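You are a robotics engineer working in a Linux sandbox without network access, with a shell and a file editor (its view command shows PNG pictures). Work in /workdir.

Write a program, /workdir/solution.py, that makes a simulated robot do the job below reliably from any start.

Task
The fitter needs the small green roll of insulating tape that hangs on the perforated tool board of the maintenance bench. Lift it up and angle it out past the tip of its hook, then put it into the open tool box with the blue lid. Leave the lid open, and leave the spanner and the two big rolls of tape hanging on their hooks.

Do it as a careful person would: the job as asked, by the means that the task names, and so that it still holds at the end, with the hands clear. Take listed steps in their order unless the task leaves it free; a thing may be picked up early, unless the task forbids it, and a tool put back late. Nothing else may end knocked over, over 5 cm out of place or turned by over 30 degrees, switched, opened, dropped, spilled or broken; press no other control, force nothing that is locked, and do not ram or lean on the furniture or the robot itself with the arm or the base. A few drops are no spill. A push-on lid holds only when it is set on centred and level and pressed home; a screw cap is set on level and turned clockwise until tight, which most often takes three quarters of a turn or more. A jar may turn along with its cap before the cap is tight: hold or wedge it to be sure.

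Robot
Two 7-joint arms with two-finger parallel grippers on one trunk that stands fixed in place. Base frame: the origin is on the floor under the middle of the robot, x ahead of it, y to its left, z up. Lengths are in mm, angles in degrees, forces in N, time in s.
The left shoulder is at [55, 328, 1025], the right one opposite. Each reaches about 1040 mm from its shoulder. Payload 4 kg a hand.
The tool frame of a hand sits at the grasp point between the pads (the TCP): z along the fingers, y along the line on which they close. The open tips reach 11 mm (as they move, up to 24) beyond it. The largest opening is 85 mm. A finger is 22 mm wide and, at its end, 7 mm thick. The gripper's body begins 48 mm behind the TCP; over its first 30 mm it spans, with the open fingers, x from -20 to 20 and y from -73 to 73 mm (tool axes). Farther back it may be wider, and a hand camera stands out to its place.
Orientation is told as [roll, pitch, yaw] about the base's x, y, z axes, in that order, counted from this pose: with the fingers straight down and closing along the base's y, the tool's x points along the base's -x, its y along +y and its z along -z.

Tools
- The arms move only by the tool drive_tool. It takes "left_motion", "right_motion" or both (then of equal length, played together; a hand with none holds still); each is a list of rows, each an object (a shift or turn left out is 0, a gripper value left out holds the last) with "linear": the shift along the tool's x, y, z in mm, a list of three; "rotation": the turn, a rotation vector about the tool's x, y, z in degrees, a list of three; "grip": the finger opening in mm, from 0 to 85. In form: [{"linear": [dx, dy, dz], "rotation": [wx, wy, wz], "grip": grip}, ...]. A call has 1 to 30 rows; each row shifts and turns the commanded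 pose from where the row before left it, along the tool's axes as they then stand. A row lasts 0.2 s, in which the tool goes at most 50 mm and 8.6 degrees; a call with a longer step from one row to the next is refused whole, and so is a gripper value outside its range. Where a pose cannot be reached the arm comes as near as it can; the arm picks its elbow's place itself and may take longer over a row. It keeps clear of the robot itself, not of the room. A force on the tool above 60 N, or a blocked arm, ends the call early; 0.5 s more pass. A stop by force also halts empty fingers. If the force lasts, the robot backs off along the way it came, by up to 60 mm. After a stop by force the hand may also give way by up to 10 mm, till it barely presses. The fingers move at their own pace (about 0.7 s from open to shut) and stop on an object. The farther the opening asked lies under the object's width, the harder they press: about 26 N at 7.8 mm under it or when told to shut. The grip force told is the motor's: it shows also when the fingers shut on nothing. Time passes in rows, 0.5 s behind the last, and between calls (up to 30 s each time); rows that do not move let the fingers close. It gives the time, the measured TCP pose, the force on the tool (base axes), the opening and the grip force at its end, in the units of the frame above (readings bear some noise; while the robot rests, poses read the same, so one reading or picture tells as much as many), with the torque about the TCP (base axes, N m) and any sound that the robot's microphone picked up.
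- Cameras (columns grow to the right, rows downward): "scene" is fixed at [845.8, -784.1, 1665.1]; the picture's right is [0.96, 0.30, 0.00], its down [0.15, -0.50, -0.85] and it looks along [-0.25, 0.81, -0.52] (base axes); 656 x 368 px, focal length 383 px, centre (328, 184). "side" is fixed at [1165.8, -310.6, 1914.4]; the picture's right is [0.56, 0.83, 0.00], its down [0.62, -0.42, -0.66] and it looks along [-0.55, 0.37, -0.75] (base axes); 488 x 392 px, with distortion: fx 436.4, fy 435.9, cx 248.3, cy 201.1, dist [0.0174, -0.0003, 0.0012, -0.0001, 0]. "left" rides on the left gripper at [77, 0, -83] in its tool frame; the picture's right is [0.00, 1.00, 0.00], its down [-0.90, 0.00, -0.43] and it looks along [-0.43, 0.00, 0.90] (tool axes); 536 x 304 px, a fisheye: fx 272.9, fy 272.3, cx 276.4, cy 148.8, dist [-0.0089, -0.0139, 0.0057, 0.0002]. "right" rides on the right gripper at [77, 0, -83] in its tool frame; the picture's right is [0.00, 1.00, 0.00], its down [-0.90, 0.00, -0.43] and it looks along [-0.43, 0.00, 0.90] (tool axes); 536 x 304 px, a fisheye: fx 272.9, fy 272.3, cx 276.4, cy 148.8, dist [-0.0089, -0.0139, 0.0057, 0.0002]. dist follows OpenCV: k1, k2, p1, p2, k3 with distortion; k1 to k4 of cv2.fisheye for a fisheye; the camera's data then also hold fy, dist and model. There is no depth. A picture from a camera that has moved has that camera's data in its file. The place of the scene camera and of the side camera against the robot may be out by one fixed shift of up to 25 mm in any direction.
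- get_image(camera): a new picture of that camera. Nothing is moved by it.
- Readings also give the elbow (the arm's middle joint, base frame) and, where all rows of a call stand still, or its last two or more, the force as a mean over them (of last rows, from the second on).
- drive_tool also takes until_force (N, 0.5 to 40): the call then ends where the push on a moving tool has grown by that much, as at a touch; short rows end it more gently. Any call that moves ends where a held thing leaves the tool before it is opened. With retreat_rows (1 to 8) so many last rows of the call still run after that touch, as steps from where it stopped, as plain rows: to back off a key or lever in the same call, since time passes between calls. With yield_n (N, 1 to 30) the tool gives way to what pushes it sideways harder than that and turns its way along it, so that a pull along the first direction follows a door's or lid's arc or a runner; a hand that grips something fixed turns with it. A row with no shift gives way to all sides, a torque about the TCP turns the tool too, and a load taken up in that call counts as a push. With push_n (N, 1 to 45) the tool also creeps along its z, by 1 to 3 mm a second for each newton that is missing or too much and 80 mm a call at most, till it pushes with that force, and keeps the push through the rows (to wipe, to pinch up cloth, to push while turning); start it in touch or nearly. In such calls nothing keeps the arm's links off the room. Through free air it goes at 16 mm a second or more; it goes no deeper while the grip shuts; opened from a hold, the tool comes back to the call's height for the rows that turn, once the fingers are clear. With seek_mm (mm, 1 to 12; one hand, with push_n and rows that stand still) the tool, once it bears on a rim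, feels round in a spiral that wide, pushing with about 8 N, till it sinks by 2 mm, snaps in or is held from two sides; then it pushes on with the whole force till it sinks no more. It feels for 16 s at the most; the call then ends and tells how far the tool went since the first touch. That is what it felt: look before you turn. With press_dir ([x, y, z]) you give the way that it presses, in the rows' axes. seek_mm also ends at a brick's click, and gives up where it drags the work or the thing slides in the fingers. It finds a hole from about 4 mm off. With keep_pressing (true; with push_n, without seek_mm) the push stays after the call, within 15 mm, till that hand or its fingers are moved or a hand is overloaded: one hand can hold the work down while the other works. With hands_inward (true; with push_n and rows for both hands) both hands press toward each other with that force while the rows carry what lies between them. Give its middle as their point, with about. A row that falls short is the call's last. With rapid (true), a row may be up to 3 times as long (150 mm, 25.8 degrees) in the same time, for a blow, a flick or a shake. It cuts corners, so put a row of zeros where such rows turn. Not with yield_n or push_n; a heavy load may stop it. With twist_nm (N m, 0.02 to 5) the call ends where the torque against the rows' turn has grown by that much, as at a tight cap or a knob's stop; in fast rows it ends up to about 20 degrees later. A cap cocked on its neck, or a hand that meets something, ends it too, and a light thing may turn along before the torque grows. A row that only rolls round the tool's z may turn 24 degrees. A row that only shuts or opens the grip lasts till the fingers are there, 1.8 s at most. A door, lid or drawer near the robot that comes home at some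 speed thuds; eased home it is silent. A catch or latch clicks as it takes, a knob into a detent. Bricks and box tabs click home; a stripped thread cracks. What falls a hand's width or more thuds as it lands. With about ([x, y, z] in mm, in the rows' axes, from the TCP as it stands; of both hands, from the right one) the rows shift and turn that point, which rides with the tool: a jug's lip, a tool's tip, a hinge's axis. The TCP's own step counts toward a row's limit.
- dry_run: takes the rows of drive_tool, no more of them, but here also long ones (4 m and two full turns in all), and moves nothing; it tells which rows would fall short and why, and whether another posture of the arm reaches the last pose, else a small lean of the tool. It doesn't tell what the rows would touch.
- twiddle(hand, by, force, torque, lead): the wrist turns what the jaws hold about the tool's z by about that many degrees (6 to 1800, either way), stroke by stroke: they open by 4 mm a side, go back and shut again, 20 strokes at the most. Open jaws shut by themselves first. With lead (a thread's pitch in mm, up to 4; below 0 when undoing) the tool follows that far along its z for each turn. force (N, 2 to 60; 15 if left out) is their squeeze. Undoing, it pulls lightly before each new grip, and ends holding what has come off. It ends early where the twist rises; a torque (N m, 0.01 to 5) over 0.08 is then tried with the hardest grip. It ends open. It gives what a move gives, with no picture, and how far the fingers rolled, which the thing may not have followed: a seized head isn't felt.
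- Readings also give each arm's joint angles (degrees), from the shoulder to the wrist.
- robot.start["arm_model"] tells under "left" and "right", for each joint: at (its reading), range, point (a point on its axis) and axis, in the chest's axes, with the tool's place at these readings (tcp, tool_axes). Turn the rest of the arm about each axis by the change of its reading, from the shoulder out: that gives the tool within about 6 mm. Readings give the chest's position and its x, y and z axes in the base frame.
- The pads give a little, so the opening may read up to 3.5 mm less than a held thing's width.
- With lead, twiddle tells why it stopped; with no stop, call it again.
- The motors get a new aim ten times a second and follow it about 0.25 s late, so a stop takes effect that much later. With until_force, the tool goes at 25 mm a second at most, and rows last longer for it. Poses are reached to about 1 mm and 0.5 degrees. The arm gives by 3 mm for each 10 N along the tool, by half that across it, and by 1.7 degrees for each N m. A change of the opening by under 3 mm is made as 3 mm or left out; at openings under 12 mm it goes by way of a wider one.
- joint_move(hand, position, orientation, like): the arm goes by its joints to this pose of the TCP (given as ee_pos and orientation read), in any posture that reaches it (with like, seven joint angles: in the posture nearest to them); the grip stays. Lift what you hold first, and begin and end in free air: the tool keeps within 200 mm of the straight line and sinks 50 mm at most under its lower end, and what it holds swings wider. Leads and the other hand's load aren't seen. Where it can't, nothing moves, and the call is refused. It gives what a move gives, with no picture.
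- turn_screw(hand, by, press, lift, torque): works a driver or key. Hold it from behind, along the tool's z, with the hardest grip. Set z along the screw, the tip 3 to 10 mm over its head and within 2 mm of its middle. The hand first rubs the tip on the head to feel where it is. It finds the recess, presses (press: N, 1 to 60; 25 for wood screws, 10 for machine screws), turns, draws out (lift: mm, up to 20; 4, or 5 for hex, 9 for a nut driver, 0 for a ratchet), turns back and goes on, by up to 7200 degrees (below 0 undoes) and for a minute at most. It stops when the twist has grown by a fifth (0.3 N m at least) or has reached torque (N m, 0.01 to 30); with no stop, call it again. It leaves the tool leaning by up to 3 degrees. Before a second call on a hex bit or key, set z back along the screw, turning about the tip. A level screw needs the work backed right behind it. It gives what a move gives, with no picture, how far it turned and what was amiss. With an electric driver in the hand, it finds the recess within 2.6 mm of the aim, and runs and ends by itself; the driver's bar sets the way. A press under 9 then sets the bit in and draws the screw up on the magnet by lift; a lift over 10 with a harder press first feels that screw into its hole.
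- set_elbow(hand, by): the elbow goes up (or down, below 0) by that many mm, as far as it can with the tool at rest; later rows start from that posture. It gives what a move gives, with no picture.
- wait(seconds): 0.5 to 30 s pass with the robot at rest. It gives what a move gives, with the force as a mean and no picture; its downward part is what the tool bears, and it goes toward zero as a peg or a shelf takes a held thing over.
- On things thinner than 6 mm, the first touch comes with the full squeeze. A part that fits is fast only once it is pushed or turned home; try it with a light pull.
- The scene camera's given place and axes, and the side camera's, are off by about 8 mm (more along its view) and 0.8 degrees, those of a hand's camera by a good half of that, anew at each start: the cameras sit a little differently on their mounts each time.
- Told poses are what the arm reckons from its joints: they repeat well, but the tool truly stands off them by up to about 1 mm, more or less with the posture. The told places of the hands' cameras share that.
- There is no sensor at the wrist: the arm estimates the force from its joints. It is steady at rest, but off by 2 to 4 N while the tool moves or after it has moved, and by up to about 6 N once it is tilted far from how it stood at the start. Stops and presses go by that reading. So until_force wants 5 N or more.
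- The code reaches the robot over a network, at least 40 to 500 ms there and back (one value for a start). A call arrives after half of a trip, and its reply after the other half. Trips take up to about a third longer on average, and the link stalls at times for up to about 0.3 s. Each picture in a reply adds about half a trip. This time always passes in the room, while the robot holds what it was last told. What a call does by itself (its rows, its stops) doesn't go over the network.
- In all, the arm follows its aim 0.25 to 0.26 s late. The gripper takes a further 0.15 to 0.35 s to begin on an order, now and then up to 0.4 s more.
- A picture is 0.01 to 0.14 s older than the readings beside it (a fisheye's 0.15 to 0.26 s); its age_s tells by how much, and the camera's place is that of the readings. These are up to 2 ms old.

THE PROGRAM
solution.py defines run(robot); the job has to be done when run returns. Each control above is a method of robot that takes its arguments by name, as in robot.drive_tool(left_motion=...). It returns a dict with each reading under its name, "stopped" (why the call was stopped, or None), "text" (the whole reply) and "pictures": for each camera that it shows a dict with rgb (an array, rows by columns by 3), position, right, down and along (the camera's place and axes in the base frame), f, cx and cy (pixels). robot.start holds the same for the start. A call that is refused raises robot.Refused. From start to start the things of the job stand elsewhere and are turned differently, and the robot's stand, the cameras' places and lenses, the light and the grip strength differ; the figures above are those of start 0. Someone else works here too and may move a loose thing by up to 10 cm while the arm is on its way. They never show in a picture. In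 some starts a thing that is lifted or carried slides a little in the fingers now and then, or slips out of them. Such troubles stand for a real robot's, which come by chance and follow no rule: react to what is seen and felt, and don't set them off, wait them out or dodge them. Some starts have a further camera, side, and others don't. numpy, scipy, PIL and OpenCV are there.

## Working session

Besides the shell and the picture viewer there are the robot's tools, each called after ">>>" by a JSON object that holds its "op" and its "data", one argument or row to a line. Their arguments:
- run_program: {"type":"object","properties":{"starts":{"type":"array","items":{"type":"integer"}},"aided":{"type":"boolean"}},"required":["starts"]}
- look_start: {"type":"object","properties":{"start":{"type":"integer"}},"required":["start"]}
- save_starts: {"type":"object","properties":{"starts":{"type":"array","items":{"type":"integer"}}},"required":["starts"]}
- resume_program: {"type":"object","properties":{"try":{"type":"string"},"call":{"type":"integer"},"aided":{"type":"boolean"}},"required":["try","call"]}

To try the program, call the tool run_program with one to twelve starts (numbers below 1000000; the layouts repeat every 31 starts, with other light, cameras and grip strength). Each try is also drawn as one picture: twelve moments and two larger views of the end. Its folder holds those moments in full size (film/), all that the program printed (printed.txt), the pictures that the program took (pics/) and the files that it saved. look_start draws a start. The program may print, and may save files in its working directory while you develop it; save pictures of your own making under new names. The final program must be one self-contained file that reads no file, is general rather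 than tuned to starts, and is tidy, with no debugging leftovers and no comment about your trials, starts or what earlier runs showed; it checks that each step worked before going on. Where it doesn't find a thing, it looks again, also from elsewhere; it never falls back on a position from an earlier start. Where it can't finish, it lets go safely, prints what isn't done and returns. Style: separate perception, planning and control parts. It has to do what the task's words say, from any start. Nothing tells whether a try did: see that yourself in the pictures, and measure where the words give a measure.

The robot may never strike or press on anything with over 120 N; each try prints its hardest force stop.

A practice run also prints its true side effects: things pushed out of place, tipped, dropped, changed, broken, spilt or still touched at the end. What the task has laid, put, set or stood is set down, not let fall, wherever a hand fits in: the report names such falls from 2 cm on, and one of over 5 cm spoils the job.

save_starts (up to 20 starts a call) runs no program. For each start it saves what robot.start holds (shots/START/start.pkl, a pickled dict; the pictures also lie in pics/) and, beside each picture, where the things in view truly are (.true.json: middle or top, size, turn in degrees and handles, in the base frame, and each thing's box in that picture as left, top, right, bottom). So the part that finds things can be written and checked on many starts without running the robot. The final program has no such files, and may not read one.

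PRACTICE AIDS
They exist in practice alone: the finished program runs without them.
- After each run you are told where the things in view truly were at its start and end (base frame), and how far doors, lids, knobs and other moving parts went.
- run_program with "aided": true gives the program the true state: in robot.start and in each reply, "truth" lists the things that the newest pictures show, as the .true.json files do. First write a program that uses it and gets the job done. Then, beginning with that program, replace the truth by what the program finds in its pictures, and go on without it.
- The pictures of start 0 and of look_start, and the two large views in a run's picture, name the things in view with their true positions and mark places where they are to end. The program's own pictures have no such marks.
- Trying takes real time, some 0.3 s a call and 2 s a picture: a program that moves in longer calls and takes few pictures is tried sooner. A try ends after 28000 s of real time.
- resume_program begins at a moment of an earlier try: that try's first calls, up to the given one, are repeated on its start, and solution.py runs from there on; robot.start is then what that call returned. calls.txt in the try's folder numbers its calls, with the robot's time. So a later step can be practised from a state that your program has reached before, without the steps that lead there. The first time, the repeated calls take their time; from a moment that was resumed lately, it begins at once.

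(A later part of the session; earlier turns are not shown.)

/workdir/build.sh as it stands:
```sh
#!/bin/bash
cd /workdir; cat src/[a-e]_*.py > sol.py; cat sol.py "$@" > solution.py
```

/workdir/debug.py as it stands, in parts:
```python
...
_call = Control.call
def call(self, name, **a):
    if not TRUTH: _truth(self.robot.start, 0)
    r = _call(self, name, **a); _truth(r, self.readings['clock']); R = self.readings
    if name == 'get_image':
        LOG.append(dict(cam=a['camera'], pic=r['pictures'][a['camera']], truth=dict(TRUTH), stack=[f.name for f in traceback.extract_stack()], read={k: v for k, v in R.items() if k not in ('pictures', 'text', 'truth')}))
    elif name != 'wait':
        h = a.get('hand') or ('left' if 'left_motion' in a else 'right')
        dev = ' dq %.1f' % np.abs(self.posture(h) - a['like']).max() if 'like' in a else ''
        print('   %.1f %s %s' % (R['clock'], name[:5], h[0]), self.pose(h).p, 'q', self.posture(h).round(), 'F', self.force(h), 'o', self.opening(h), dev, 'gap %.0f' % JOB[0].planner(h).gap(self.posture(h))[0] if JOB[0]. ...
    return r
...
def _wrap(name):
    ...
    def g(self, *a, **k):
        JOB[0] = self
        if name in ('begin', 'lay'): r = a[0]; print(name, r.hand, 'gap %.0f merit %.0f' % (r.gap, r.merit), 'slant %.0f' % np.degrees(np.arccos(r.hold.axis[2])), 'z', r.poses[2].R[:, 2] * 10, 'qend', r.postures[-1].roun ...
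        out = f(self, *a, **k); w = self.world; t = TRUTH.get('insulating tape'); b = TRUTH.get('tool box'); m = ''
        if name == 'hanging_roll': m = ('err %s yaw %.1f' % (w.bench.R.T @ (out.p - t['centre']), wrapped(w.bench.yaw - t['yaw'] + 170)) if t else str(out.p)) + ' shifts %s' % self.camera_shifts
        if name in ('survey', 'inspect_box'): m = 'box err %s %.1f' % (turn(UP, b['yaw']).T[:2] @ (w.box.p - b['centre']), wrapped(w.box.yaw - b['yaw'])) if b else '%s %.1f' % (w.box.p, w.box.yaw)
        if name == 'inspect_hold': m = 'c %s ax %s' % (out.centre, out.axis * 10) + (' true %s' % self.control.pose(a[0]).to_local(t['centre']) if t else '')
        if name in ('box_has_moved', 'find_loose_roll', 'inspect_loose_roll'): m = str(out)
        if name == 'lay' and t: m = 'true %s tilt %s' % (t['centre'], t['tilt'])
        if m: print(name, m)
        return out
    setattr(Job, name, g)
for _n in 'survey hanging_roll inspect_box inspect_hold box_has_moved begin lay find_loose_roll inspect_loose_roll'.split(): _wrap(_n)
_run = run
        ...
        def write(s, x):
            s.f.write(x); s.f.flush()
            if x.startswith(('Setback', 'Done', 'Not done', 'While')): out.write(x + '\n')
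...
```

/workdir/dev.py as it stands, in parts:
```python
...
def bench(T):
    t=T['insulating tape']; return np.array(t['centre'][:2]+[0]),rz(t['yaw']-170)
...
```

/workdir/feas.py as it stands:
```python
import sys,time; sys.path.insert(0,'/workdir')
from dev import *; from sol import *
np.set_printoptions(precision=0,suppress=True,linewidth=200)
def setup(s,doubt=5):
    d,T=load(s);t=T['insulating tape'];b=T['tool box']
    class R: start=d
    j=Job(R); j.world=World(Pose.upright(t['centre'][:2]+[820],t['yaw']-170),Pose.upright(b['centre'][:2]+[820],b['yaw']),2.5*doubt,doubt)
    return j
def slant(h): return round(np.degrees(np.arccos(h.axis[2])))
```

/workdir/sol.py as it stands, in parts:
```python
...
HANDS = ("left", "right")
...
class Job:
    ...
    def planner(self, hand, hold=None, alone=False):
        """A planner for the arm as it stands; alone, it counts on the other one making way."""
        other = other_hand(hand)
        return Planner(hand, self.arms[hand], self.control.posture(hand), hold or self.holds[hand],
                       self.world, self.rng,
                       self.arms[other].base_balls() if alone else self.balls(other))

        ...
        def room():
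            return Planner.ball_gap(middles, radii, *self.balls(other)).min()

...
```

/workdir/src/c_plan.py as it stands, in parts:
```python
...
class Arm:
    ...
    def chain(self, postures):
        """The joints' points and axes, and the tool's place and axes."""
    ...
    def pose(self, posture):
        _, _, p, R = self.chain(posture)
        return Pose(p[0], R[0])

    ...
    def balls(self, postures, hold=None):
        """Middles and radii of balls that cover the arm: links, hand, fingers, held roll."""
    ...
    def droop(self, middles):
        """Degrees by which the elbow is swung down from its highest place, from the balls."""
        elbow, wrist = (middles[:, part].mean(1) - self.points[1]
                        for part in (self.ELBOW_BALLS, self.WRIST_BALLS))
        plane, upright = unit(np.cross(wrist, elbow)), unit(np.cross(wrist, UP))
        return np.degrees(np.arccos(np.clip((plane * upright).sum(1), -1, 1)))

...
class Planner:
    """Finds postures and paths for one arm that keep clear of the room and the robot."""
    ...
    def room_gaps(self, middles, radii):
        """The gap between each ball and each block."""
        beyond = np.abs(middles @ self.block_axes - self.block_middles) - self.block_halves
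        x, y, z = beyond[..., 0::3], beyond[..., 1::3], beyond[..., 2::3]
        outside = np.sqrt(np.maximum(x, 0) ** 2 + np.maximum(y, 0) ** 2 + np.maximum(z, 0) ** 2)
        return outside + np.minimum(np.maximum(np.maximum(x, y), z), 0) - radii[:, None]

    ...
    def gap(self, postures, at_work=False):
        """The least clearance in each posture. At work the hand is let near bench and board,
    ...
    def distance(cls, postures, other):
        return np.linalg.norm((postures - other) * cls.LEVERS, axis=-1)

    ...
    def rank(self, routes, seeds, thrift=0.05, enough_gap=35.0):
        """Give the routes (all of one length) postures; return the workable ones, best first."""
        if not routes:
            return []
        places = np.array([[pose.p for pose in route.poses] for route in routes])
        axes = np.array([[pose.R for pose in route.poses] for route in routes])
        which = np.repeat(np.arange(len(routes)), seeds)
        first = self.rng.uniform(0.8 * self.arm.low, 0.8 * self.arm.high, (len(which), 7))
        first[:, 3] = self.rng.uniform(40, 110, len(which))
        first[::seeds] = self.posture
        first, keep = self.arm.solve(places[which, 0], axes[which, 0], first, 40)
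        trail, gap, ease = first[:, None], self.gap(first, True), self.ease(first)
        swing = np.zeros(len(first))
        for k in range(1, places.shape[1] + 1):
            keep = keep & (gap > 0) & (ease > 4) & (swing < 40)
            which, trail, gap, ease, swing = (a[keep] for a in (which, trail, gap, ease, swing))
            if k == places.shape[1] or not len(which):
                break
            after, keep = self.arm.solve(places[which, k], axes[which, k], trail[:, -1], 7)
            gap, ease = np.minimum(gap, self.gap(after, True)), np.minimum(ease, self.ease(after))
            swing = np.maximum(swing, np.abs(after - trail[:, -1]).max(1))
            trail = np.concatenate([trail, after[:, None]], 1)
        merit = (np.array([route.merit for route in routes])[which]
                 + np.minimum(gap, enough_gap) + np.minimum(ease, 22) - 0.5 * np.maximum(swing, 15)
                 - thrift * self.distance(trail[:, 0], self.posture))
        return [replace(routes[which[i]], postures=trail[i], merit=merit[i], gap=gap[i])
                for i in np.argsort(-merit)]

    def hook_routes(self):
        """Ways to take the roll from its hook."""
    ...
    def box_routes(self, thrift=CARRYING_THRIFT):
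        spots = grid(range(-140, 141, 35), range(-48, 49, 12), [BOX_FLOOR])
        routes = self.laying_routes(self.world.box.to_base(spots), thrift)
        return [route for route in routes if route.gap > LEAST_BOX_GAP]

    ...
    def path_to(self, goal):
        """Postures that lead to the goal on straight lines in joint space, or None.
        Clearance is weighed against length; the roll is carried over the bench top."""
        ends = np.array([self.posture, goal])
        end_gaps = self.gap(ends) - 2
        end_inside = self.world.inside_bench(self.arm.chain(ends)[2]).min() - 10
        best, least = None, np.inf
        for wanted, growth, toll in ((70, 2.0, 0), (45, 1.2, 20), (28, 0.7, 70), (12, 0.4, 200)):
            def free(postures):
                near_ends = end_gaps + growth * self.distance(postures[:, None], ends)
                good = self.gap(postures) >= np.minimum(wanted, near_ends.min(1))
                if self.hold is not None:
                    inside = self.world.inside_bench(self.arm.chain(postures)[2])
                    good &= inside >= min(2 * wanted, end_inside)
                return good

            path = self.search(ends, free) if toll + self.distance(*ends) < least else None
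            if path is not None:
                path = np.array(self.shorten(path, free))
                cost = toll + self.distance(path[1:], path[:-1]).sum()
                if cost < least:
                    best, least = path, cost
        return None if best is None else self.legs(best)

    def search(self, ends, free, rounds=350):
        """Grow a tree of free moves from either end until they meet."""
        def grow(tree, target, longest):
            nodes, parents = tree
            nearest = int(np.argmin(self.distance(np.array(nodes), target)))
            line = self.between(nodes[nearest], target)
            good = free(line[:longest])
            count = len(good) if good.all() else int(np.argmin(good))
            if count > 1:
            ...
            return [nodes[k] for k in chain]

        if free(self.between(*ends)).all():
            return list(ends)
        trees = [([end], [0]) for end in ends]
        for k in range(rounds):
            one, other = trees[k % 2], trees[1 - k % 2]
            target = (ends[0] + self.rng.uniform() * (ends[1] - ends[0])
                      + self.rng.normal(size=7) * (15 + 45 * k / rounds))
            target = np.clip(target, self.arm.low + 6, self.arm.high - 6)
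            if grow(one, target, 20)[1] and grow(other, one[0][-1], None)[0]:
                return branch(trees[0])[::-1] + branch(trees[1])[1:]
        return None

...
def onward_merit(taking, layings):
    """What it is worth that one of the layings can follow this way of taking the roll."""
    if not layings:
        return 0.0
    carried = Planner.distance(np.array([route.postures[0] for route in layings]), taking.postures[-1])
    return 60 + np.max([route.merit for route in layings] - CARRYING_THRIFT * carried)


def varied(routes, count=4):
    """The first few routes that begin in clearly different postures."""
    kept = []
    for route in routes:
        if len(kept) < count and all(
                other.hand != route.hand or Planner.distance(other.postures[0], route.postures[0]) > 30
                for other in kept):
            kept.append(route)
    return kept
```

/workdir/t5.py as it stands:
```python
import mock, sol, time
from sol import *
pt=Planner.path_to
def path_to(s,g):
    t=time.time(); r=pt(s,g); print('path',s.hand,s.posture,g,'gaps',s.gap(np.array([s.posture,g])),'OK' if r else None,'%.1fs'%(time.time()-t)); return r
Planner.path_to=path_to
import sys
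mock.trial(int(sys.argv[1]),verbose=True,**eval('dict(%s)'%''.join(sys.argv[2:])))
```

```bash
cd /workdir; export OMP_NUM_THREADS=1; ./build.sh debug.py; timeout 200 python3 t5.py 24 2>&1 | head -60; cat m0.txt m1.txt
```

```text
path right [-110.  -22.  -76.   90.  -22.   95. -148.] [-127.  -31. -116.   74.  -98.   69. -127.] gaps [41. 51.] OK 0.1s
    r joint [ 429. -313. 1146.] [-112.  -21.  -80.   86.  -28.   91. -146.] gap 41
    r joint [ 590. -103. 1223.] [-121.  -24.  -99.   76.  -62.   78. -136.] gap 46
    r joint [ 597.  -85. 1229.] [-122.  -25. -101.   76.  -65.   77. -135.] gap 57
    r joint [ 630.   36. 1276.] [-125.  -29. -111.   74.  -87.   71. -130.] gap 59
    r joint [ 637.   86. 1283.] [-127.  -31. -116.   74.  -98.   69. -127.] gap 65
path right [-127.  -31. -116.   74.  -98.   69. -127.] [ -81.  -16.  -77.   74.  -30.   74. -121.] gaps [51. 58.] OK 0.1s
    r joint [ 648.   -3. 1315.] [-127.  -27. -109.   73.  -88.   70. -126.] gap 66
    r joint [ 625. -163. 1366.] [-126.  -18.  -96.   69.  -70.   75. -125.] gap 70
    r joint [ 556. -133. 1390.] [-115.  -13.  -92.   66.  -63.   81. -125.] gap 72
    r joint [ 496. -120. 1313.] [ -86.  -12.  -80.   70.  -36.   79. -123.] gap 76
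    r joint [ 503. -124. 1288.] [ -81.  -16.  -77.   74.  -30.   74. -121.] gap 58
path right [ -81.  -16.  -77.   74.  -30.   74. -121.] [ -81.  -10.  -70.   71.  -23.   61. -122.] gaps [58. 91.] OK 0.0s
    r joint [ 570. -244. 1364.] [ -81.  -10.  -70.   71.  -23.   61. -122.] gap 58
path left [ -52.    5.   -2.   86.    0.   89. -130.] [53. 37. 25. 72. 72. 73. -7.] gaps [97. 46.] None 1.4s
path left [ -52.    5.   -2.   86.    0.   89. -130.] [71. 47. 65. 73. 44. 55.  5.] gaps [97. 46.] None 1.5s
path left [ -52.    5.   -2.   86.    0.   89. -130.] [-109.  -57.  -97.   70.   19.   48.   21.] gaps [97. 46.] None 1.4s
path left [ -52.    5.   -2.   86.    0.   89. -130.] [-118.  -43. -131.   70.   56.   60.   -0.] gaps [97. 46.] None 1.5s
Setback: there is no clear way for the arm.
path right [ -81.  -10.  -70.   71.  -23.   61. -122.] [-134.  -33. -132.   61.  -86.   58.  -81.] gaps [91. 70.] OK 0.1s
    r joint [ 640. -144. 1467.] [-112.  -14.  -97.   62.  -53.   54. -106.] gap 70
    r joint [ 668. -137. 1497.] [-123.  -15. -106.   59.  -63.   51. -100.] gap 70
    r joint [ 680. -143. 1488.] [-125.  -17. -105.   59.  -64.   51. -101.] gap 72
    r joint [ 708. -142. 1439.] [-127.  -22. -104.   60.  -65.   52. -104.] gap 70
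    r joint [ 674.  129. 1289.] [-134.  -33. -132.   61.  -86.   58.  -81.] gap 72
path right [-134.  -33. -132.   61.  -86.   58.  -81.] [-142.  -28. -120.   67.  -79.   52.  -87.] gaps [ 70. 121.] OK 0.0s
    r joint [ 677.  124. 1290.] [-134.  -33. -132.   61.  -86.   58.  -81.] gap 72
    r joint [ 709.   61. 1297.] [-136.  -32. -129.   63.  -84.   57.  -83.] gap 71
    r joint [ 764. -132. 1322.] [-142.  -28. -120.   67.  -79.   52.  -87.] gap 84
path left [ -52.    5.   -2.   86.    0.   89. -130.] [ 56.  32.  27.  81.  75.  67. -11.] gaps [96. 53.] None 1.5s
path left [ -52.    5.   -2.   86.    0.   89. -130.] [74. 52. 77. 73. 31. 51. 13.] gaps [96. 46.] None 1.6s
path left [ -52.    5.   -2.   86.    0.   89. -130.] [-106.  -50. -102.   79.   32.   41.   13.] gaps [96. 53.] None 1.4s
path left [ -52.    5.   -2.   86.    0.   89. -130.] [-122.  -40. -142.   71.   64.   65.   -4.] gaps [96. 46.] None 1.5s
Setback: there is no clear way for the arm.
path right [-142.  -28. -120.   67.  -79.   52.  -87.] [-136.  -29. -135.   79. -105.   58.   24.] gaps [121.  56.] OK 0.0s
    r joint [ 690.   52. 1287.] [-137.  -29. -132.   76.  -98.   57.   -1.] gap 68
    r joint [ 678.   72. 1281.] [-137.  -29. -134.   77. -101.   58.   12.] gap 62
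    r joint [ 668.   89. 1274.] [-136.  -29. -135.   79. -105.   58.   24.] gap 58
path right [-136.  -29. -135.   79. -105.   58.   24.] [-144.  -25. -121.   88. -100.   51.   22.] gaps [ 56. 118.] OK 0.0s
    r joint [ 674.   77. 1279.] [-136.  -29. -135.   80. -105.   58.   24.] gap 58
    r joint [ 699.   19. 1286.] [-138.  -28. -131.   81. -104.   56.   25.] gap 60
    r joint [ 712.  -16. 1282.] [-139.  -27. -129.   82. -104.   55.   25.] gap 69
    r joint [ 747. -192. 1257.] [-144.  -25. -121.   88. -100.   51.   22.] gap 69
path left [ -52.    5.   -2.   86.    0.   89. -130.] [53. 37. 24. 72. 73. 73. -7.] gaps [97. 45.] None 1.5s
path left [ -52.    5.   -2.   86.    0.   89. -130.] [73. 50. 72. 73. 36. 53. 10.] gaps [97. 45.] None 1.5s
path left [ -52.    5.   -2.   86.    0.   89. -130.] [-111.  -50. -111.   70.   37.   53.   10.] gaps [97. 45.] None 1.4s
path left [ -52.    5.   -2.   86.    0.   89. -130.] [-123.  -34. -147.   79.   72.   62.   -9.] gaps [97. 53.] None 1.5s
Setback: there is no clear way for the arm.
path right [-144.  -25. -121.   88. -100.   51.   22.] [-128.  -23. -127.   84.  -98.   54.   25.] gaps [118.  63.] OK 0.0s
    r joint [ 637.   60. 1301.] [-128.  -23. -127.   84.  -98.   54.   25.] gap 63
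path right [-128.  -23. -127.   84.  -98.   54.   25.] [-141.  -29. -119.   88. -101.   52.   22.] gaps [ 63. 122.] OK 0.0s
    r joint [ 702.  -38. 1287.] [-144.  -22. -138.   88. -105.   52.   13.] gap 63
    r joint [ 718.  -68. 1269.] [-143.  -24. -134.   88. -104.   52.   15.] gap 73
    r joint [ 751. -167. 1221.] [-141.  -29. -119.   88. -101.   52.   22.] gap 76
path left [ -52.    5.   -2.   86.    0.   89. -130.] [54. 37. 26. 72. 72. 73. -7.] gaps [97. 46.] None 1.4s
path left [ -52.    5.   -2.   86.    0.   89. -130.] [70. 45. 61. 73. 47. 57.  3.] gaps [97. 46.] None 1.6s
path left [ -52.    5.   -2.   86.    0.   89. -130.] [-112.  -49. -113.   70.   40.   53.    8.] gaps [97. 46.] None 1.5s
path left [ -52.    5.   -2.   86.    0.   89. -130.] [71. 57. 92. 64.  0. 57. 44.] gaps [97. 36.] None 1.7s
Setback: there is no clear way for the arm.
path right [-141.  -29. -119.   88. -101.   52.   22.] [-131.  -28. -124.   76. -100.   64.   51.] gaps [122.  85.] OK 0.0s
0  OK  calls 30 travel 460 carry 889 mingap 19 7s | take l sl 65 gap 16; lay l gap 21 tilt 36
2  OK  calls 26 travel 298 carry 1059 mingap 19 7s | take r sl 50 gap 42; lay r gap 18 tilt 16
/workdir/mock.py:71: RuntimeWarning: invalid value encountered in arccos
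  def lay(j,r): m.events.append('lay %s gap %.0f tilt %.0f'%(r.hand[0],r.gap,np.degrees(np.arccos(abs(r.poses[0].R[2]@r.hold.axis))))); return l(j,r)
4  OK  calls 46 travel 731 carry 1831 mingap 16 15s | take l sl 55 gap 28; lay l gap 47 tilt 12; take r sl 18 gap 41; lay r gap 18 tilt nan
6  OK  calls 24 travel 313 carry 1056 mingap 22 8s | take r sl 45 gap 46; lay r gap 21 tilt 16
8  OK  calls 24 travel 276 carry 609 mingap 12 5s | take r sl 40 gap 58; lay r gap 10 tilt 0
10  OK  calls 33 travel 519 carry 1165 mingap 22 12s | take r sl 55 gap 39; lay r gap 22 tilt 29
12  OK  calls 32 travel 580 carry 933 mingap 23 10s | take r sl 60 gap 27; lay r gap 21 tilt 29
14  OK  calls 22 travel 307 carry 1064 mingap 16 6s | take r sl 40 gap 48; lay r gap 15 tilt nan
16  OK  calls 21 travel 345 carry 798 mingap 23 8s | take r sl 35 gap 60; lay r gap 17 tilt 0
18  OK  calls 25 travel 347 carry 797 mingap 7 6s | take l sl 50 gap 50; lay l gap 9 tilt 10
20  OK  calls 25 travel 312 carry 1078 mingap 24 6s | take r sl 45 gap 36; lay r gap 21 tilt 16
22  OK  calls 22 travel 289 carry 826 mingap 9 4s | take r sl 40 gap 58; lay r gap 7 tilt 0
24  OK  calls 66 travel 890 carry 879 mingap 13 132s | Setback: there is no clear way for the arm.; take l sl 45 gap 45; lay l gap 13 tilt nan
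26  OK  calls 20 travel 263 carry 819 mingap 20 5s | take r sl 40 gap 58; lay r gap 15 tilt nan
28  OK  calls 28 travel 361 carry 988 mingap 26 9s | take l sl 40 gap 44; lay l gap 20 tilt 16
30  OK  calls 19 travel 269 carry 823 mingap 24 5s | take r sl 35 gap 60; lay r gap 20 tilt 10
1  OK  calls 23 travel 285 carry 848 mingap 24 8s | take l sl 55 gap 39; lay l gap 21 tilt 24
3  OK  calls 24 travel 390 carry 838 mingap 14 7s | take l sl 50 gap 46; lay l gap 13 tilt 0
5  OK  calls 28 travel 312 carry 704 mingap 21 7s | take l sl 50 gap 46; lay l gap 22 tilt 24
7  OK  calls 22 travel 309 carry 847 mingap 23 8s | take r sl 35 gap 60; lay r gap 21 tilt 10
9  OK  calls 26 travel 445 carry 831 mingap 21 4s | take l sl 35 gap 56; lay l gap 16 tilt 0
11  OK  calls 28 travel 304 carry 724 mingap 26 7s | take l sl 55 gap 39; lay l gap 19 tilt 23
13  OK  calls 28 travel 516 carry 930 mingap 24 8s | take r sl 55 gap 31; lay r gap 18 tilt 31
15  OK  calls 27 travel 347 carry 790 mingap 25 6s | take r sl 40 gap 58; lay r gap 23 tilt 16
17  OK  calls 26 travel 417 carry 968 mingap 24 12s | take l sl 45 gap 31; lay l gap 21 tilt 16
19  OK  calls 21 travel 309 carry 742 mingap 19 4s | take r sl 45 gap 55; lay r gap 14 tilt 16
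21  OK  calls 28 travel 462 carry 719 mingap 16 8s | take r sl 40 gap 39; lay r gap 14 tilt 10
23  OK  calls 24 travel 387 carry 955 mingap 13 7s | take l sl 50 gap 50; lay l gap 8 tilt 12
25  OK  calls 20 travel 338 carry 781 mingap 20 7s | take r sl 45 gap 39; lay r gap 18 tilt 12
27  OK  calls 22 travel 301 carry 703 mingap 23 7s | take r sl 35 gap 60; lay r gap 20 tilt 10
29  OK  calls 25 travel 302 carry 661 mingap 19 6s | take r sl 45 gap 35; lay r gap 21 tilt 23
```

```bash
cd /workdir; export OMP_NUM_THREADS=1; cat > t6.py <<'E'
from feas import *
j=setup(24); P=j.planner('left'); arm=P.arm
print('bench',j.world.bench.p,j.world.bench.yaw,'box',j.world.box.p,j.world.box.yaw)
for g in ([53,37,25,72,72,73,-7],[-109,-57,-97,70,19,48,21]):
    for q in np.linspace(P.posture,g,12):
        m,r=arm.balls(q); room=P.room_gaps(m,r)[0]; k=np.unravel_index(room.argmin(),room.shape)
        pts=arm.chain(q)[0][0]
        print(q,'tcp',arm.pose(q).p,'elbow',pts[3],'wrist',pts[5],'droop %.0f'%arm.droop(m)[0],'room %.0f'%room.min(),k,'gap',P.gap(q[None]))
E
python3 t6.py
```

```text
bench [782. 320. 820.] 0.0 box [ 710. -155.  820.] -1.0
[ -52.    5.   -2.   86.    0.   89. -130.] tcp [ 284.  596. 1130.] elbow [  76.  360. 1444.] wrist [ 284.  596. 1439.] droop 0 room 93 (np.int64(9), np.int64(1)) gap [93.]
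[ -43.    8.    0.   85.    7.   88. -119.] tcp [ 307.  606. 1121.] elbow [  97.  371. 1442.] wrist [ 332.  580. 1428.] droop 0 room 64 (np.int64(9), np.int64(1)) gap [64.]
[ -33.   10.    3.   84.   13.   86. -108.] tcp [ 336.  613. 1115.] elbow [ 122.  376. 1438.] wrist [ 380.  554. 1415.] droop 0 room 30 (np.int64(8), np.int64(1)) gap [30.]
[-23.  13.   5.  82.  20.  85. -96.] tcp [ 372.  615. 1113.] elbow [ 148.  374. 1434.] wrist [ 426.  518. 1402.] droop 1 room -9 (np.int64(8), np.int64(1)) gap [-9.]
[-14.  16.   8.  81.  26.  83. -85.] tcp [ 415.  609. 1115.] elbow [ 175.  364. 1428.] wrist [ 467.  472. 1388.] droop 2 room -44 (np.int64(8), np.int64(1)) gap [-44.]
[ -4.  19.  10.  80.  33.  82. -74.] tcp [ 462.  594. 1122.] elbow [ 200.  346. 1421.] wrist [ 502.  417. 1373.] droop 4 room -81 (np.int64(8), np.int64(1)) gap [-81.]
[  5.  22.  13.  78.  39.  80. -63.] tcp [ 513.  566. 1132.] elbow [ 221.  321. 1414.] wrist [ 528.  354. 1357.] droop 5 room -81 (np.int64(15), np.int64(1)) gap [-81.]
[ 15.  25.  15.  77.  46.  79. -52.] tcp [ 564.  525. 1147.] elbow [ 236.  289. 1405.] wrist [ 544.  284. 1341.] droop 7 room -70 (np.int64(17), np.int64(1)) gap [-70.]
[ 24.  28.  18.  76.  52.  77. -41.] tcp [ 613.  467. 1165.] elbow [ 245.  253. 1395.] wrist [ 548.  210. 1324.] droop 8 room -76 (np.int64(20), np.int64(1)) gap [-76.]
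[ 34.  31.  20.  75.  59.  76. -29.] tcp [ 654.  394. 1187.] elbow [ 245.  212. 1384.] wrist [ 540.  133. 1307.] droop 10 room -53 (np.int64(26), np.int64(1)) gap [-53.]
[ 43.  34.  23.  73.  65.  74. -18.] tcp [ 683.  305. 1210.] elbow [ 237.  171. 1372.] wrist [ 517.   55. 1290.] droop 13 room 10 (np.int64(30), np.int64(1)) gap [10.]
[53. 37. 25. 72. 72. 73. -7.] tcp [ 695.  202. 1234.] elbow [ 218.  130. 1359.] wrist [ 481.  -19. 1272.] droop 15 room 45 (np.int64(22), np.int64(19)) gap [45.]
[ -52.    5.   -2.   86.    0.   89. -130.] tcp [ 284.  596. 1130.] elbow [  76.  360. 1444.] wrist [ 284.  596. 1439.] droop 0 room 93 (np.int64(9), np.int64(1)) gap [93.]
[ -57.   -1.  -11.   85.    2.   85. -116.] tcp [ 303.  597. 1175.] elbow [  51.  326. 1445.] wrist [ 271.  548. 1479.] droop 0 room 72 (np.int64(13), np.int64(1)) gap [72.]
[ -62.   -7.  -19.   83.    4.   82. -103.] tcp [ 323.  589. 1225.] elbow [  32.  288. 1443.] wrist [ 262.  491. 1512.] droop 5 room 21 (np.int64(13), np.int64(1)) gap [21.]
[-68. -12. -28.  82.   5.  78. -89.] tcp [ 344.  570. 1277.] elbow [  19.  247. 1435.] wrist [ 258.  426. 1536.] droop 15 room -6 (np.int64(13), np.int64(1)) gap [-6.]
[-73. -18. -37.  80.   7.  74. -75.] tcp [ 370.  539. 1324.] elbow [  15.  206. 1424.] wrist [ 261.  356. 1549.] droop 32 room -31 (np.int64(17), np.int64(1)) gap [-31.]
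[-78. -23. -45.  79.   9.  70. -61.] tcp [ 400.  497. 1364.] elbow [  17.  164. 1409.] wrist [ 272.  284. 1549.] droop 49 room -64 (np.int64(18), np.int64(1)) gap [-64.]
[-83. -29. -54.  77.  10.  67. -48.] tcp [ 436.  446. 1392.] elbow [  27.  124. 1390.] wrist [ 291.  213. 1535.] droop 62 room -73 (np.int64(20), np.int64(1)) gap [-73.]
[-88. -35. -63.  76.  12.  63. -34.] tcp [ 479.  390. 1403.] elbow [  44.   87. 1368.] wrist [ 319.  146. 1507.] droop 69 room -50 (np.int64(25), np.int64(1)) gap [-50.]
[-93. -40. -71.  74.  14.  59. -20.] tcp [ 529.  332. 1393.] elbow [  67.   54. 1342.] wrist [ 354.   87. 1466.] droop 72 room -32 (np.int64(30), np.int64(1)) gap [-32.]
[-99. -46. -80.  73.  16.  55.  -6.] tcp [ 584.  277. 1362.] elbow [  96.   26. 1314.] wrist [ 394.   38. 1412.] droop 72 room 28 (np.int64(30), np.int64(1)) gap [28.]
[-104.  -51.  -88.   71.   17.   52.    7.] tcp [ 641.  230. 1309.] elbow [ 128.    4. 1282.] wrist [ 436.    1. 1346.] droop 70 room 78 (np.int64(5), np.int64(8)) gap [49.]
[-109.  -57.  -97.   70.   19.   48.   21.] tcp [ 695.  194. 1234.] elbow [ 164.  -11. 1249.] wrist [ 478.  -23. 1272.] droop 68 room 43 (np.int64(22), np.int64(19)) gap [43.]
```

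View /workdir/shots/24/pics/000_scene.png

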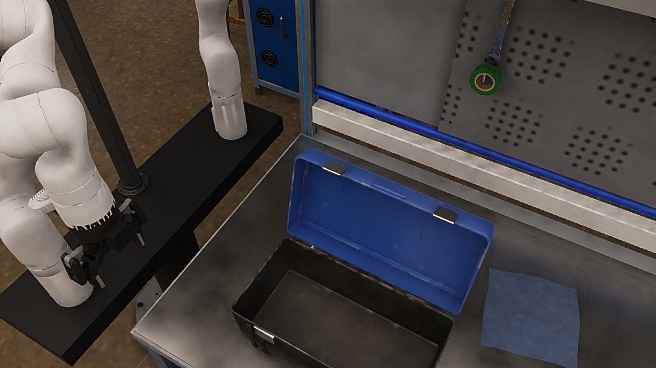

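```bash
cd /workdir; export OMP_NUM_THREADS=1; python3 - <<'E'
import re
p='src/c_plan.py'; s=open(p).read()
s=s.replace('''def varied(routes, count=4):
    """The first few routes that begin in clearly different postures."""
    kept = []
    for route in routes:
        if len(kept) < count and all(
                other.hand != route.hand or Planner.distance(other.postures[0], route.postures[0]) > 30
                for other in kept):
            kept.append(route)
    return kept''','''def varied(routes, count=3):
    """For each arm, the first few routes that begin in clearly different postures."""
    kept = []
    for route in routes:
        others = [other.postures[0] for other in kept if other.hand == route.hand]
        if len(others) < count and all(Planner.distance(other, route.postures[0]) > 30
                                       for other in others):
            kept.append(route)
    return kept''')
s=s.replace('''        merit = (np.array([route.merit for route in routes])[which]
                 + np.minimum(gap, enough_gap) + np.minimum(ease, 22) - 0.5 * np.maximum(swing, 15)
                 - thrift * self.distance(trail[:, 0], self.posture))''','''        merit = (np.array([route.merit for route in routes])[which]
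                 + np.minimum(gap, enough_gap) + 2 * np.minimum(gap - 15, 0) + np.minimum(ease, 22)
                 - 0.5 * np.maximum(swing, 15) - thrift * self.distance(trail[:, 0], self.posture))''')
s=s.replace('''            path = self.search(ends, free) if toll + self.distance(*ends) < least else None
''','''            if toll + self.distance(*ends) > least:
                break
            path = self.search(ends, free, rounds=350 if best is not None else 350 + 8 * toll)
''')
s=s.replace("def search(self, ends, free, rounds=350):","def search(self, ends, free, rounds):")
s=s.replace("(15 + 45 * k / rounds)","min(15 + k / 8, 70)")
open(p,'w').write(s)
p='mock.py'; s=open(p).read()
s=s.replace("np.arccos(abs(r.poses[0].R[2]@r.hold.axis))","np.arccos(min(1,abs(r.poses[0].R[2]@r.hold.axis)))")
open(p,'w').write(s)
p='debug.py'; s=open(p).read()
s=s.replace("""        if name in ('begin', 'lay'): r = a[0]; print(name, r.hand, 'gap %.0f merit %.0f' % (r.gap, r.merit), 'slant %.0f' % np.degrees(np.arccos(r.hold.axis[2])), 'z', r.poses[2].R[:, 2] * 10, 'qend', r.postures[-1].round())
""","""        if name in ('seize', 'lay'): r = a[0]; print(name, r.hand, 'gap %.0f merit %.0f' % (r.gap, r.merit), 'slant %.0f' % np.degrees(np.arccos(r.hold.axis[2])), 'z', r.poses[2].R[:, 2] * 10, 'qend', r.postures[-1].round())
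""")
s=s.replace("""        if name == 'hanging_roll': m =""","""        if name == 'hanging_roll' and out is None: m = 'None'
        elif name == 'hanging_roll': m =""")
s=s.replace("box_has_moved begin lay","box_has_moved seize lay")
s=s.replace("""    r = _call(self, name, **a); _truth""","""    try: r = _call(self, name, **a)
    except Refusal as e: print('   REFUSED', str(e)[:150]); raise
    _truth""")
open(p,'w').write(s)
E
./build.sh debug.py; timeout 300 python3 t5.py 24 2>&1 | grep -v "^    " | head -40;  timeout 200 python3 mock.py '' 8 18 22 23 3
```

```text
path right [-110.  -22.  -76.   90.  -22.   95. -148.] [-127.  -31. -116.   74.  -98.   69. -127.] gaps [41. 51.] OK 0.2s
path right [-127.  -31. -116.   74.  -98.   69. -127.] [ -81.  -16.  -77.   74.  -30.   74. -121.] gaps [51. 58.] OK 0.1s
path right [ -81.  -16.  -77.   74.  -30.   74. -121.] [ -81.  -10.  -70.   71.  -23.   61. -122.] gaps [58. 91.] OK 0.0s
path left [ -52.    5.   -2.   86.    0.   89. -130.] [53. 37. 25. 72. 72. 73. -7.] gaps [97. 46.] OK 2.8s
path right [ -81.  -10.  -70.   71.  -23.   61. -122.] [ -83.   -9.  -66.   69.  -23.   56. -115.] gaps [91. 97.] OK 0.0s
path left [42. 37. 18. 49. 56. 74.  4.] [ 47.  49.  -1.  46.  28.  59. -16.] gaps [95. 69.] OK 0.4s
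Done: the roll lies in the tool box.
24  OK  calls 33 travel 444 carry 855 mingap 24 11s | take l sl 45 gap 46; lay l gap 21 tilt 23
8  OK  calls 29 travel 384 carry 651 mingap 17 5s | take r sl 40 gap 42; lay r gap 15 tilt 0
18  OK  calls 27 travel 351 carry 869 mingap 18 6s | take l sl 50 gap 50; lay l gap 22 tilt 20
22  OK  calls 24 travel 290 carry 819 mingap 9 4s | take r sl 40 gap 58; lay r gap 7 tilt 0
23  OK  calls 22 travel 440 carry 768 mingap 23 8s | take r sl 45 gap 55; lay r gap 18 tilt 12
3  OK  calls 25 travel 389 carry 866 mingap 23 7s | take l sl 50 gap 46; lay l gap 21 tilt 20
```

```bash
cd /workdir; export OMP_NUM_THREADS=1; cat > t6.py <<'E'
from feas import *
for s in (22,8,14,26):
  j=setup(s,5); print(s,'bench',j.world.bench.p,j.world.bench.yaw,'box',j.world.box.p,j.world.box.yaw)
  for h in HANDS:
    P=j.planner(h,alone=True); T=P.hook_routes(); seen={}
    for r in T: seen.setdefault(slant(r.hold),r)
    for sl,r in seen.items():
        Q=j.planner(h,r.hold,alone=True); L=Q.box_routes(0)
        if not L: print(h,sl,'take %.0f'%r.merit,None); continue
        l=L[0]; m,rad=Q.arm.balls(l.postures,r.hold); room=Q.room_gaps(m,rad); room[:,:,0]=999; k=np.unravel_index(room.argmin(),room.shape)
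        print(h,sl,'take %.0f gap %.0f'%(r.merit,r.gap),'lay %.0f gap %.0f'%(l.merit,l.gap),'room %.0f'%room.min(),[int(x) for x in k],'onward %.0f'%onward_merit(r,L))
E
python3 t6.py
```

```text
22 bench [832. 170. 820.] 0.0 box [ 841. -267.  820.] -92.0
left 55 take 24 None
left 60 take 24 None
left 65 take 15 None
right 40 take 39 gap 58 lay 3 gap 10 room 10 [3, 30, 17] onward 52
right 45 take 37 gap 55 lay -2 gap 8 room 8 [4, 19, 16] onward 52
right 55 take 37 gap 39 lay 1 gap 14 room 14 [4, 24, 16] onward 45
right 50 take 36 gap 50 lay 5 gap 14 room 14 [4, 32, 17] onward 56
right 35 take 34 gap 60 lay 8 gap 14 room 14 [3, 25, 16] onward 58
right 60 take 24 gap 27 lay 4 gap 13 room 13 [4, 18, 16] onward 41
right 65 take 13 gap 16 lay 2 gap 13 room 13 [3, 32, 17] onward 41
8 bench [832. 170. 820.] 0.0 box [ 792. -207.  820.] -89.99999999999999
left 55 take 24 None
left 60 take 23 None
left 65 take 15 None
right 45 take 40 gap 55 lay 21 gap 12 room 12 [4, 18, 16] onward 65
right 40 take 40 gap 58 lay 21 gap 14 room 14 [3, 32, 17] onward 67
right 55 take 36 gap 39 lay 18 gap 16 room 16 [4, 25, 16] onward 61
right 50 take 36 gap 50 lay 20 gap 14 room 14 [4, 25, 16] onward 75
right 35 take 36 gap 60 lay 22 gap 14 room 14 [4, 25, 16] onward 72
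right 60 take 27 gap 27 lay 16 gap 19 room 19 [4, 24, 16] onward 60
right 65 take 12 gap 15 lay 16 gap 16 room 16 [4, 25, 16] onward 59
14 bench [782. 220. 820.] 0.0 box [ 748. -191.  820.] -64.0
left 50 take 37 gap 50 lay 24 gap 17 room 17 [4, 24, 16] onward 78
left 55 take 37 gap 39 lay 19 gap 20 room 20 [4, 27, 16] onward 73
left 45 take 31 gap 49 lay 24 gap 15 room 15 [2, 30, 17] onward 77
left 60 take 28 gap 27 lay 19 gap 15 room 15 [4, 17, 14] onward 72
left 65 take 13 gap 16 lay 24 gap 16 room 16 [4, 27, 16] onward 75
right 40 take 43 gap 48 lay 30 gap 16 room 16 [2, 30, 17] onward 84
right 35 take 43 gap 46 lay 31 gap 21 room 21 [4, 27, 16] onward 85
right 45 take 38 gap 51 lay 30 gap 22 room 22 [4, 24, 16] onward 81
right 50 take 35 gap 50 lay 26 gap 17 room 17 [4, 24, 16] onward 78
right 55 take 34 gap 39 lay 26 gap 16 room 16 [4, 25, 17] onward 79
right 60 take 24 gap 27 lay 24 gap 15 room 15 [4, 25, 17] onward 79
right 65 take 12 gap 16 lay 25 gap 16 room 16 [3, 27, 16] onward 76
26 bench [832. 270. 820.] 0.0 box [ 877. -240.  820.] -165.0
left 55 take 38 None
left 50 take 35 None
left 60 take 28 None
left 45 take 28 None
left 65 take 15 None
right 45 take 28 gap 55 lay 29 gap 22 room 22 [4, 25, 16] onward 73
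right 50 take 28 gap 50 lay 29 gap 20 room 20 [4, 25, 16] onward 79
right 55 take 26 gap 39 lay 28 gap 22 room 22 [4, 27, 17] onward 77
right 40 take 26 gap 58 lay 29 gap 19 room 19 [4, 25, 16] onward 76
right 35 take 19 gap 58 lay 29 gap 19 room 19 [4, 27, 17] onward 76
right 60 take 15 gap 27 lay 26 gap 21 room 21 [4, 23, 17] onward 74
right 65 take 2 gap 16 lay 25 gap 20 room 20 [4, 25, 16] onward 76
```

```bash
cd /workdir; export OMP_NUM_THREADS=1; (timeout 560 python3 mock.py 'move=100,slips=2,seed=1' $(seq 0 2 30) > m0.txt 2>&1 &) ; timeout 560 python3 mock.py 'move=100,slips=2,seed=1' $(seq 1 2 30) > m1.txt 2>&1; sleep 10; cat m0.txt m1.txt | sed 's/Setback: the roll has slipped out of the fingers.;//g'
```

```text
0 1 OK  calls 25 travel 377 carry 695 mingap 20 7s | take l sl 65 gap 16; slip to bench [-261. -395.] box [22. 27.] flat; Setback: the roll has slipped out of the fingers.
2 1 OK  calls 67 travel 1166 carry 1340 mingap 18 32s | take r sl 45 gap 39; slip to bench [-48. -78.] box [-302.  272.] flat;  take l sl 18 gap 23; slip to bench [-153.  -96.] box [-329.  169.] flat;  take r sl 18 gap 35; lay r gap 22 tilt 0
4 1 FAIL calls 49 travel 609 carry 270 mingap 43 16s | take l sl 55 gap 33; slip to bench [-79. -42.] box [352.  94.] flat;  Setback: the roll is out of reach.; Not done: the roll is not in the tool box (too many setbacks).
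6 1 OK  calls 19 travel 294 carry 611 mingap 38 7s | take r sl 40 gap 37; slip to bench [  21. -519.] box [91. 45.] flat; Setback: the roll has slipped out of the fingers.
8 1 OK  calls 48 travel 581 carry 1250 mingap 18 21s | take r sl 40 gap 58; slip to bench [-288. -409.] box [  14. -160.] flat;  take r sl 35 gap 12; slip to bench [-317. -463.] box [  73. -180.] flat;  take r sl 35 gap 17; lay r gap 16 tilt 0
10 1 OK  calls 31 travel 488 carry 1146 mingap 10 10s | take r sl 45 gap 41; lay r gap 21 tilt 16
12 1 OK  calls 26 travel 416 carry 961 mingap 26 9s | take r sl 55 gap 36; lay r gap 22 tilt 29
14 1 OK  calls 46 travel 507 carry 1303 mingap 4 20s | take r sl 45 gap 47; slip to bench [-47. -91.] box [-322.  179.] flat;  take r sl 35 gap 33; slip to bench [-186. -226.] box [-235.    7.] flat;  take r sl 35 gap 1; lay r gap 22 tilt 20
16 1 FAIL calls 53 travel 650 carry 860 mingap 18 29s | take r sl 35 gap 50; slip to bench [   5. -429.] box [-177. -183.] flat;  take r sl 45 gap 11; slip to bench [ -49. -426.] box [-131. -155.] flat;  Setback: the roll is out of reach.; Not done: the roll is not in the tool box (too many setbacks).
1 1 OK  calls 27 travel 297 carry 801 mingap 23 7s | take l sl 55 gap 39; lay l gap 23 tilt 23
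3 1 OK  calls 25 travel 363 carry 749 mingap 23 7s | take l sl 55 gap 36; lay l gap 20 tilt 24
5 1 OK  calls 25 travel 358 carry 714 mingap 21 8s | take l sl 50 gap 46; lay l gap 18 tilt 23
7 1 OK  calls 22 travel 287 carry 870 mingap 23 8s | take r sl 40 gap 58; lay r gap 19 tilt 10
9 1 OK  calls 19 travel 409 carry 532 mingap 49 6s | take l sl 35 gap 39; slip to bench [  87. -452.] box [-85. -25.] flat; Setback: the roll has slipped out of the fingers.
11 1 OK  calls 20 travel 303 carry 708 mingap 17 6s | take l sl 55 gap 39; lay l gap 20 tilt 20
13 1 OK  calls 33 travel 580 carry 714 mingap 41 8s | take r sl 55 gap 39; slip to bench [ -99. -479.] box [19. -7.] flat; Setback: the roll has slipped out of the fingers.
15 1 OK  calls 32 travel 413 carry 917 mingap 28 13s | take l sl 50 gap 49; slip to bench [ -46. -389.] box [ -65. -178.] flat;  take l sl 55 gap 24; slip to bench [-119. -500.] box [-29. -50.] rim; Setback: the roll has slipped out of the fingers.
17 1 OK  calls 24 travel 342 carry 733 mingap 23 13s | take l sl 35 gap 30; lay l gap 19 tilt 12
19 1 OK  calls 24 travel 383 carry 746 mingap 16 4s | take r sl 45 gap 55; lay r gap 13 tilt 10
21 1 FAIL calls 41 travel 581 carry 386 mingap 37 12s | take r sl 45 gap 34; slip to bench [ 157. -377.] box [  23. -205.] flat;  Setback: the roll is out of reach.; Not done: the roll is not in the tool box (too many setbacks).
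23 1 OK  calls 23 travel 531 carry 752 mingap 19 10s | take r sl 45 gap 55; lay r gap 18 tilt 10
25 1 OK  calls 20 travel 326 carry 773 mingap 22 8s | take r sl 45 gap 50; lay r gap 18 tilt 12
27 1 OK  calls 24 travel 346 carry 500 mingap 18 9s | take r sl 35 gap 60; slip to bench [ -97. -448.] box [-60.  10.] rim; Setback: the roll has slipped out of the fingers.
29 1 OK  calls 41 travel 795 carry 698 mingap 18 25s | take r sl 35 gap 43; slip to bench [ -23. -109.] box [ 153. -275.] flat;  take l sl 35 gap 24; slip to bench [-229. -344.] box [15.  5.] rim; Setback: the roll has slipped out of the fingers.
```

```bash
cd /workdir; export OMP_NUM_THREADS=1; sleep 60; cat m0.txt | tail -8 | sed 's/Setback: the roll has slipped out of the fingers.;//g'; pgrep -af mock.py
```

```text
14 1 OK  calls 46 travel 507 carry 1303 mingap 4 20s | take r sl 45 gap 47; slip to bench [-47. -91.] box [-322.  179.] flat;  take r sl 35 gap 33; slip to bench [-186. -226.] box [-235.    7.] flat;  take r sl 35 gap 1; lay r gap 22 tilt 20
16 1 FAIL calls 53 travel 650 carry 860 mingap 18 29s | take r sl 35 gap 50; slip to bench [   5. -429.] box [-177. -183.] flat;  take r sl 45 gap 11; slip to bench [ -49. -426.] box [-131. -155.] flat;  Setback: the roll is out of reach.; Not done: the roll is not in the tool box (too many setbacks).
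18 1 OK  calls 22 travel 347 carry 763 mingap 15 5s | take l sl 55 gap 39; lay l gap 14 tilt 12
20 1 OK  calls 24 travel 318 carry 1027 mingap 27 6s | take r sl 45 gap 52; lay r gap 22 tilt 16
22 1 OK  calls 50 travel 561 carry 1230 mingap 21 14s | take r sl 40 gap 43; slip to bench [ 30. -58.] box [-433.   30.] flat;  take r sl 55 gap 27; slip to bench [ -16. -170.] box [-315.    5.] flat;  take r sl 35 gap 31; lay r gap 16 tilt 0
24 1 OK  calls 54 travel 903 carry 2058 mingap 17 21s | take l sl 45 gap 44; slip to bench [  61. -279.] box [178. 270.] flat;  take l sl 45 gap 36; slip to bench [ 149. -220.] box [255. 343.] flat;  take l sl 45 gap 52; lay l gap 18 tilt 20
26 1 OK  calls 29 travel 402 carry 745 mingap 70 9s | take r sl 50 gap 50; slip to bench [ 111. -234.] box [-188. -298.] flat;  take r sl 55 gap 28; slip to bench [  29. -505.] box [-77. -38.] flat; Setback: the roll has slipped out of the fingers.
28 1 OK  calls 24 travel 322 carry 1005 mingap 20 9s | take l sl 40 gap 37; lay l gap 16 tilt 12
2725 timeout 560 python3 mock.py move=100,slips=2,seed=1 0 2 4 6 8 10 12 14 16 18 20 22 24 26 28 30
```

>>> {"op": "run_program", "data": {
  "starts": [0,1,4],
  "aided": true
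}}

```text
start 0: the program ran to its end; ended at 95 s after 51 calls; force stops 0; side effects: none; picture: runs/008_start0/film.png
truly, at the start (base frame, mm): insulating tape middle [932.0, 270.0, 1220.0], turned 170.0 degrees; tool box middle [587.0, -128.0, 881.0], turned -80.0 degrees
truly, at the end (base frame, mm): insulating tape middle [628.0, -265.0, 833.0], turned 47.0 degrees; tool box middle [587.0, -128.0, 882.0], turned -80.0 degrees; tool box lid middle [759.0, -99.0, 1037.0], turned to 105.0 degrees (shut 0.0, open 105.0)
truly, parts that move: tool box lid turns from 0 (shut) to 105 (open) degrees: 105 at the start, 105 to 105 on the way, 105 at the end
Done: the roll lies in the tool box.

start 1: the program ran to its end; ended at 133 s after 78 calls; force stops 0; side effects: none; picture: runs/008_start1/film.png
truly, at the start (base frame, mm): insulating tape middle [832.0, 270.0, 1220.0], turned 170.0 degrees; tool box middle [592.0, -233.0, 881.0], turned -178.0 degrees; tool box lid middle [600.0, -407.0, 1037.0], turned to 105.0 degrees (shut 0.0, open 105.0); spanner middle [831.0, 290.0, 1330.0], turned -104.0 degrees
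truly, at the end (base frame, mm): insulating tape middle [628.0, -240.0, 833.0], turned 34.0 degrees; tool box middle [592.0, -233.0, 882.0], turned -178.0 degrees; tool box lid middle [600.0, -407.0, 1037.0], turned to 105.0 degrees (shut 0.0, open 105.0); maintenance bench upper drawer middle [620.0, -188.0, 680.0], slid to 0.0 (shut 0.0, open 416.0)
truly, parts that move: tool box lid turns from 0 (shut) to 105 (open) degrees: 105 at the start, 105 to 105 on the way, 105 at the end; maintenance bench upper drawer slides from 0 (shut) to 416 (open) mm: 0 at the start, 0 to 0 on the way, 0 at the end; maintenance bench second drawer slides from 0 (shut) to 416 (open) mm: -0 at the start, -0 to -0 on the way, -0 at the end; maintenance bench third drawer slides from 0 (shut) to 416 (open) mm: 0 at the start, 0 to 0 on the way, 0 at the end
Setback: the roll has slipped out of the fingers.
Done: the roll lies in the tool box.

start 4: the program ran to its end; ended at 159 s after 92 calls; force stops 0; side effects: none; picture: runs/008_start4/film.png
truly, at the start (base frame, mm): insulating tape middle [832.0, 320.0, 1220.0], turned 170.0 degrees; tool box middle [725.0, -26.0, 881.0], turned 65.0 degrees; tool box lid middle [567.0, 49.0, 1037.0], turned to 105.0 degrees (shut 0.0, open 105.0); spanner middle [831.0, 340.0, 1330.0], turned -104.0 degrees
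truly, at the end (base frame, mm): insulating tape middle [709.0, -62.0, 833.0], turned 135.0 degrees; tool box middle [725.0, -26.0, 882.0], turned 65.0 degrees; tool box lid middle [567.0, 49.0, 1037.0], turned to 105.0 degrees (shut 0.0, open 105.0); maintenance bench upper drawer middle [620.0, -138.0, 680.0], slid to 0.0 (shut 0.0, open 416.0); spanner middle [1076.0, -200.0, 824.0], turned 15.0 degrees
truly, parts that move: tool box lid turns from 0 (shut) to 105 (open) degrees: 105 at the start, 105 to 105 on the way, 105 at the end; maintenance bench upper drawer slides from 0 (shut) to 416 (open) mm: 0 at the start, 0 to 0 on the way, 0 at the end; maintenance bench second drawer slides from 0 (shut) to 416 (open) mm: -0 at the start, -0 to -0 on the way, -0 at the end
Done: the roll lies in the tool box.
```

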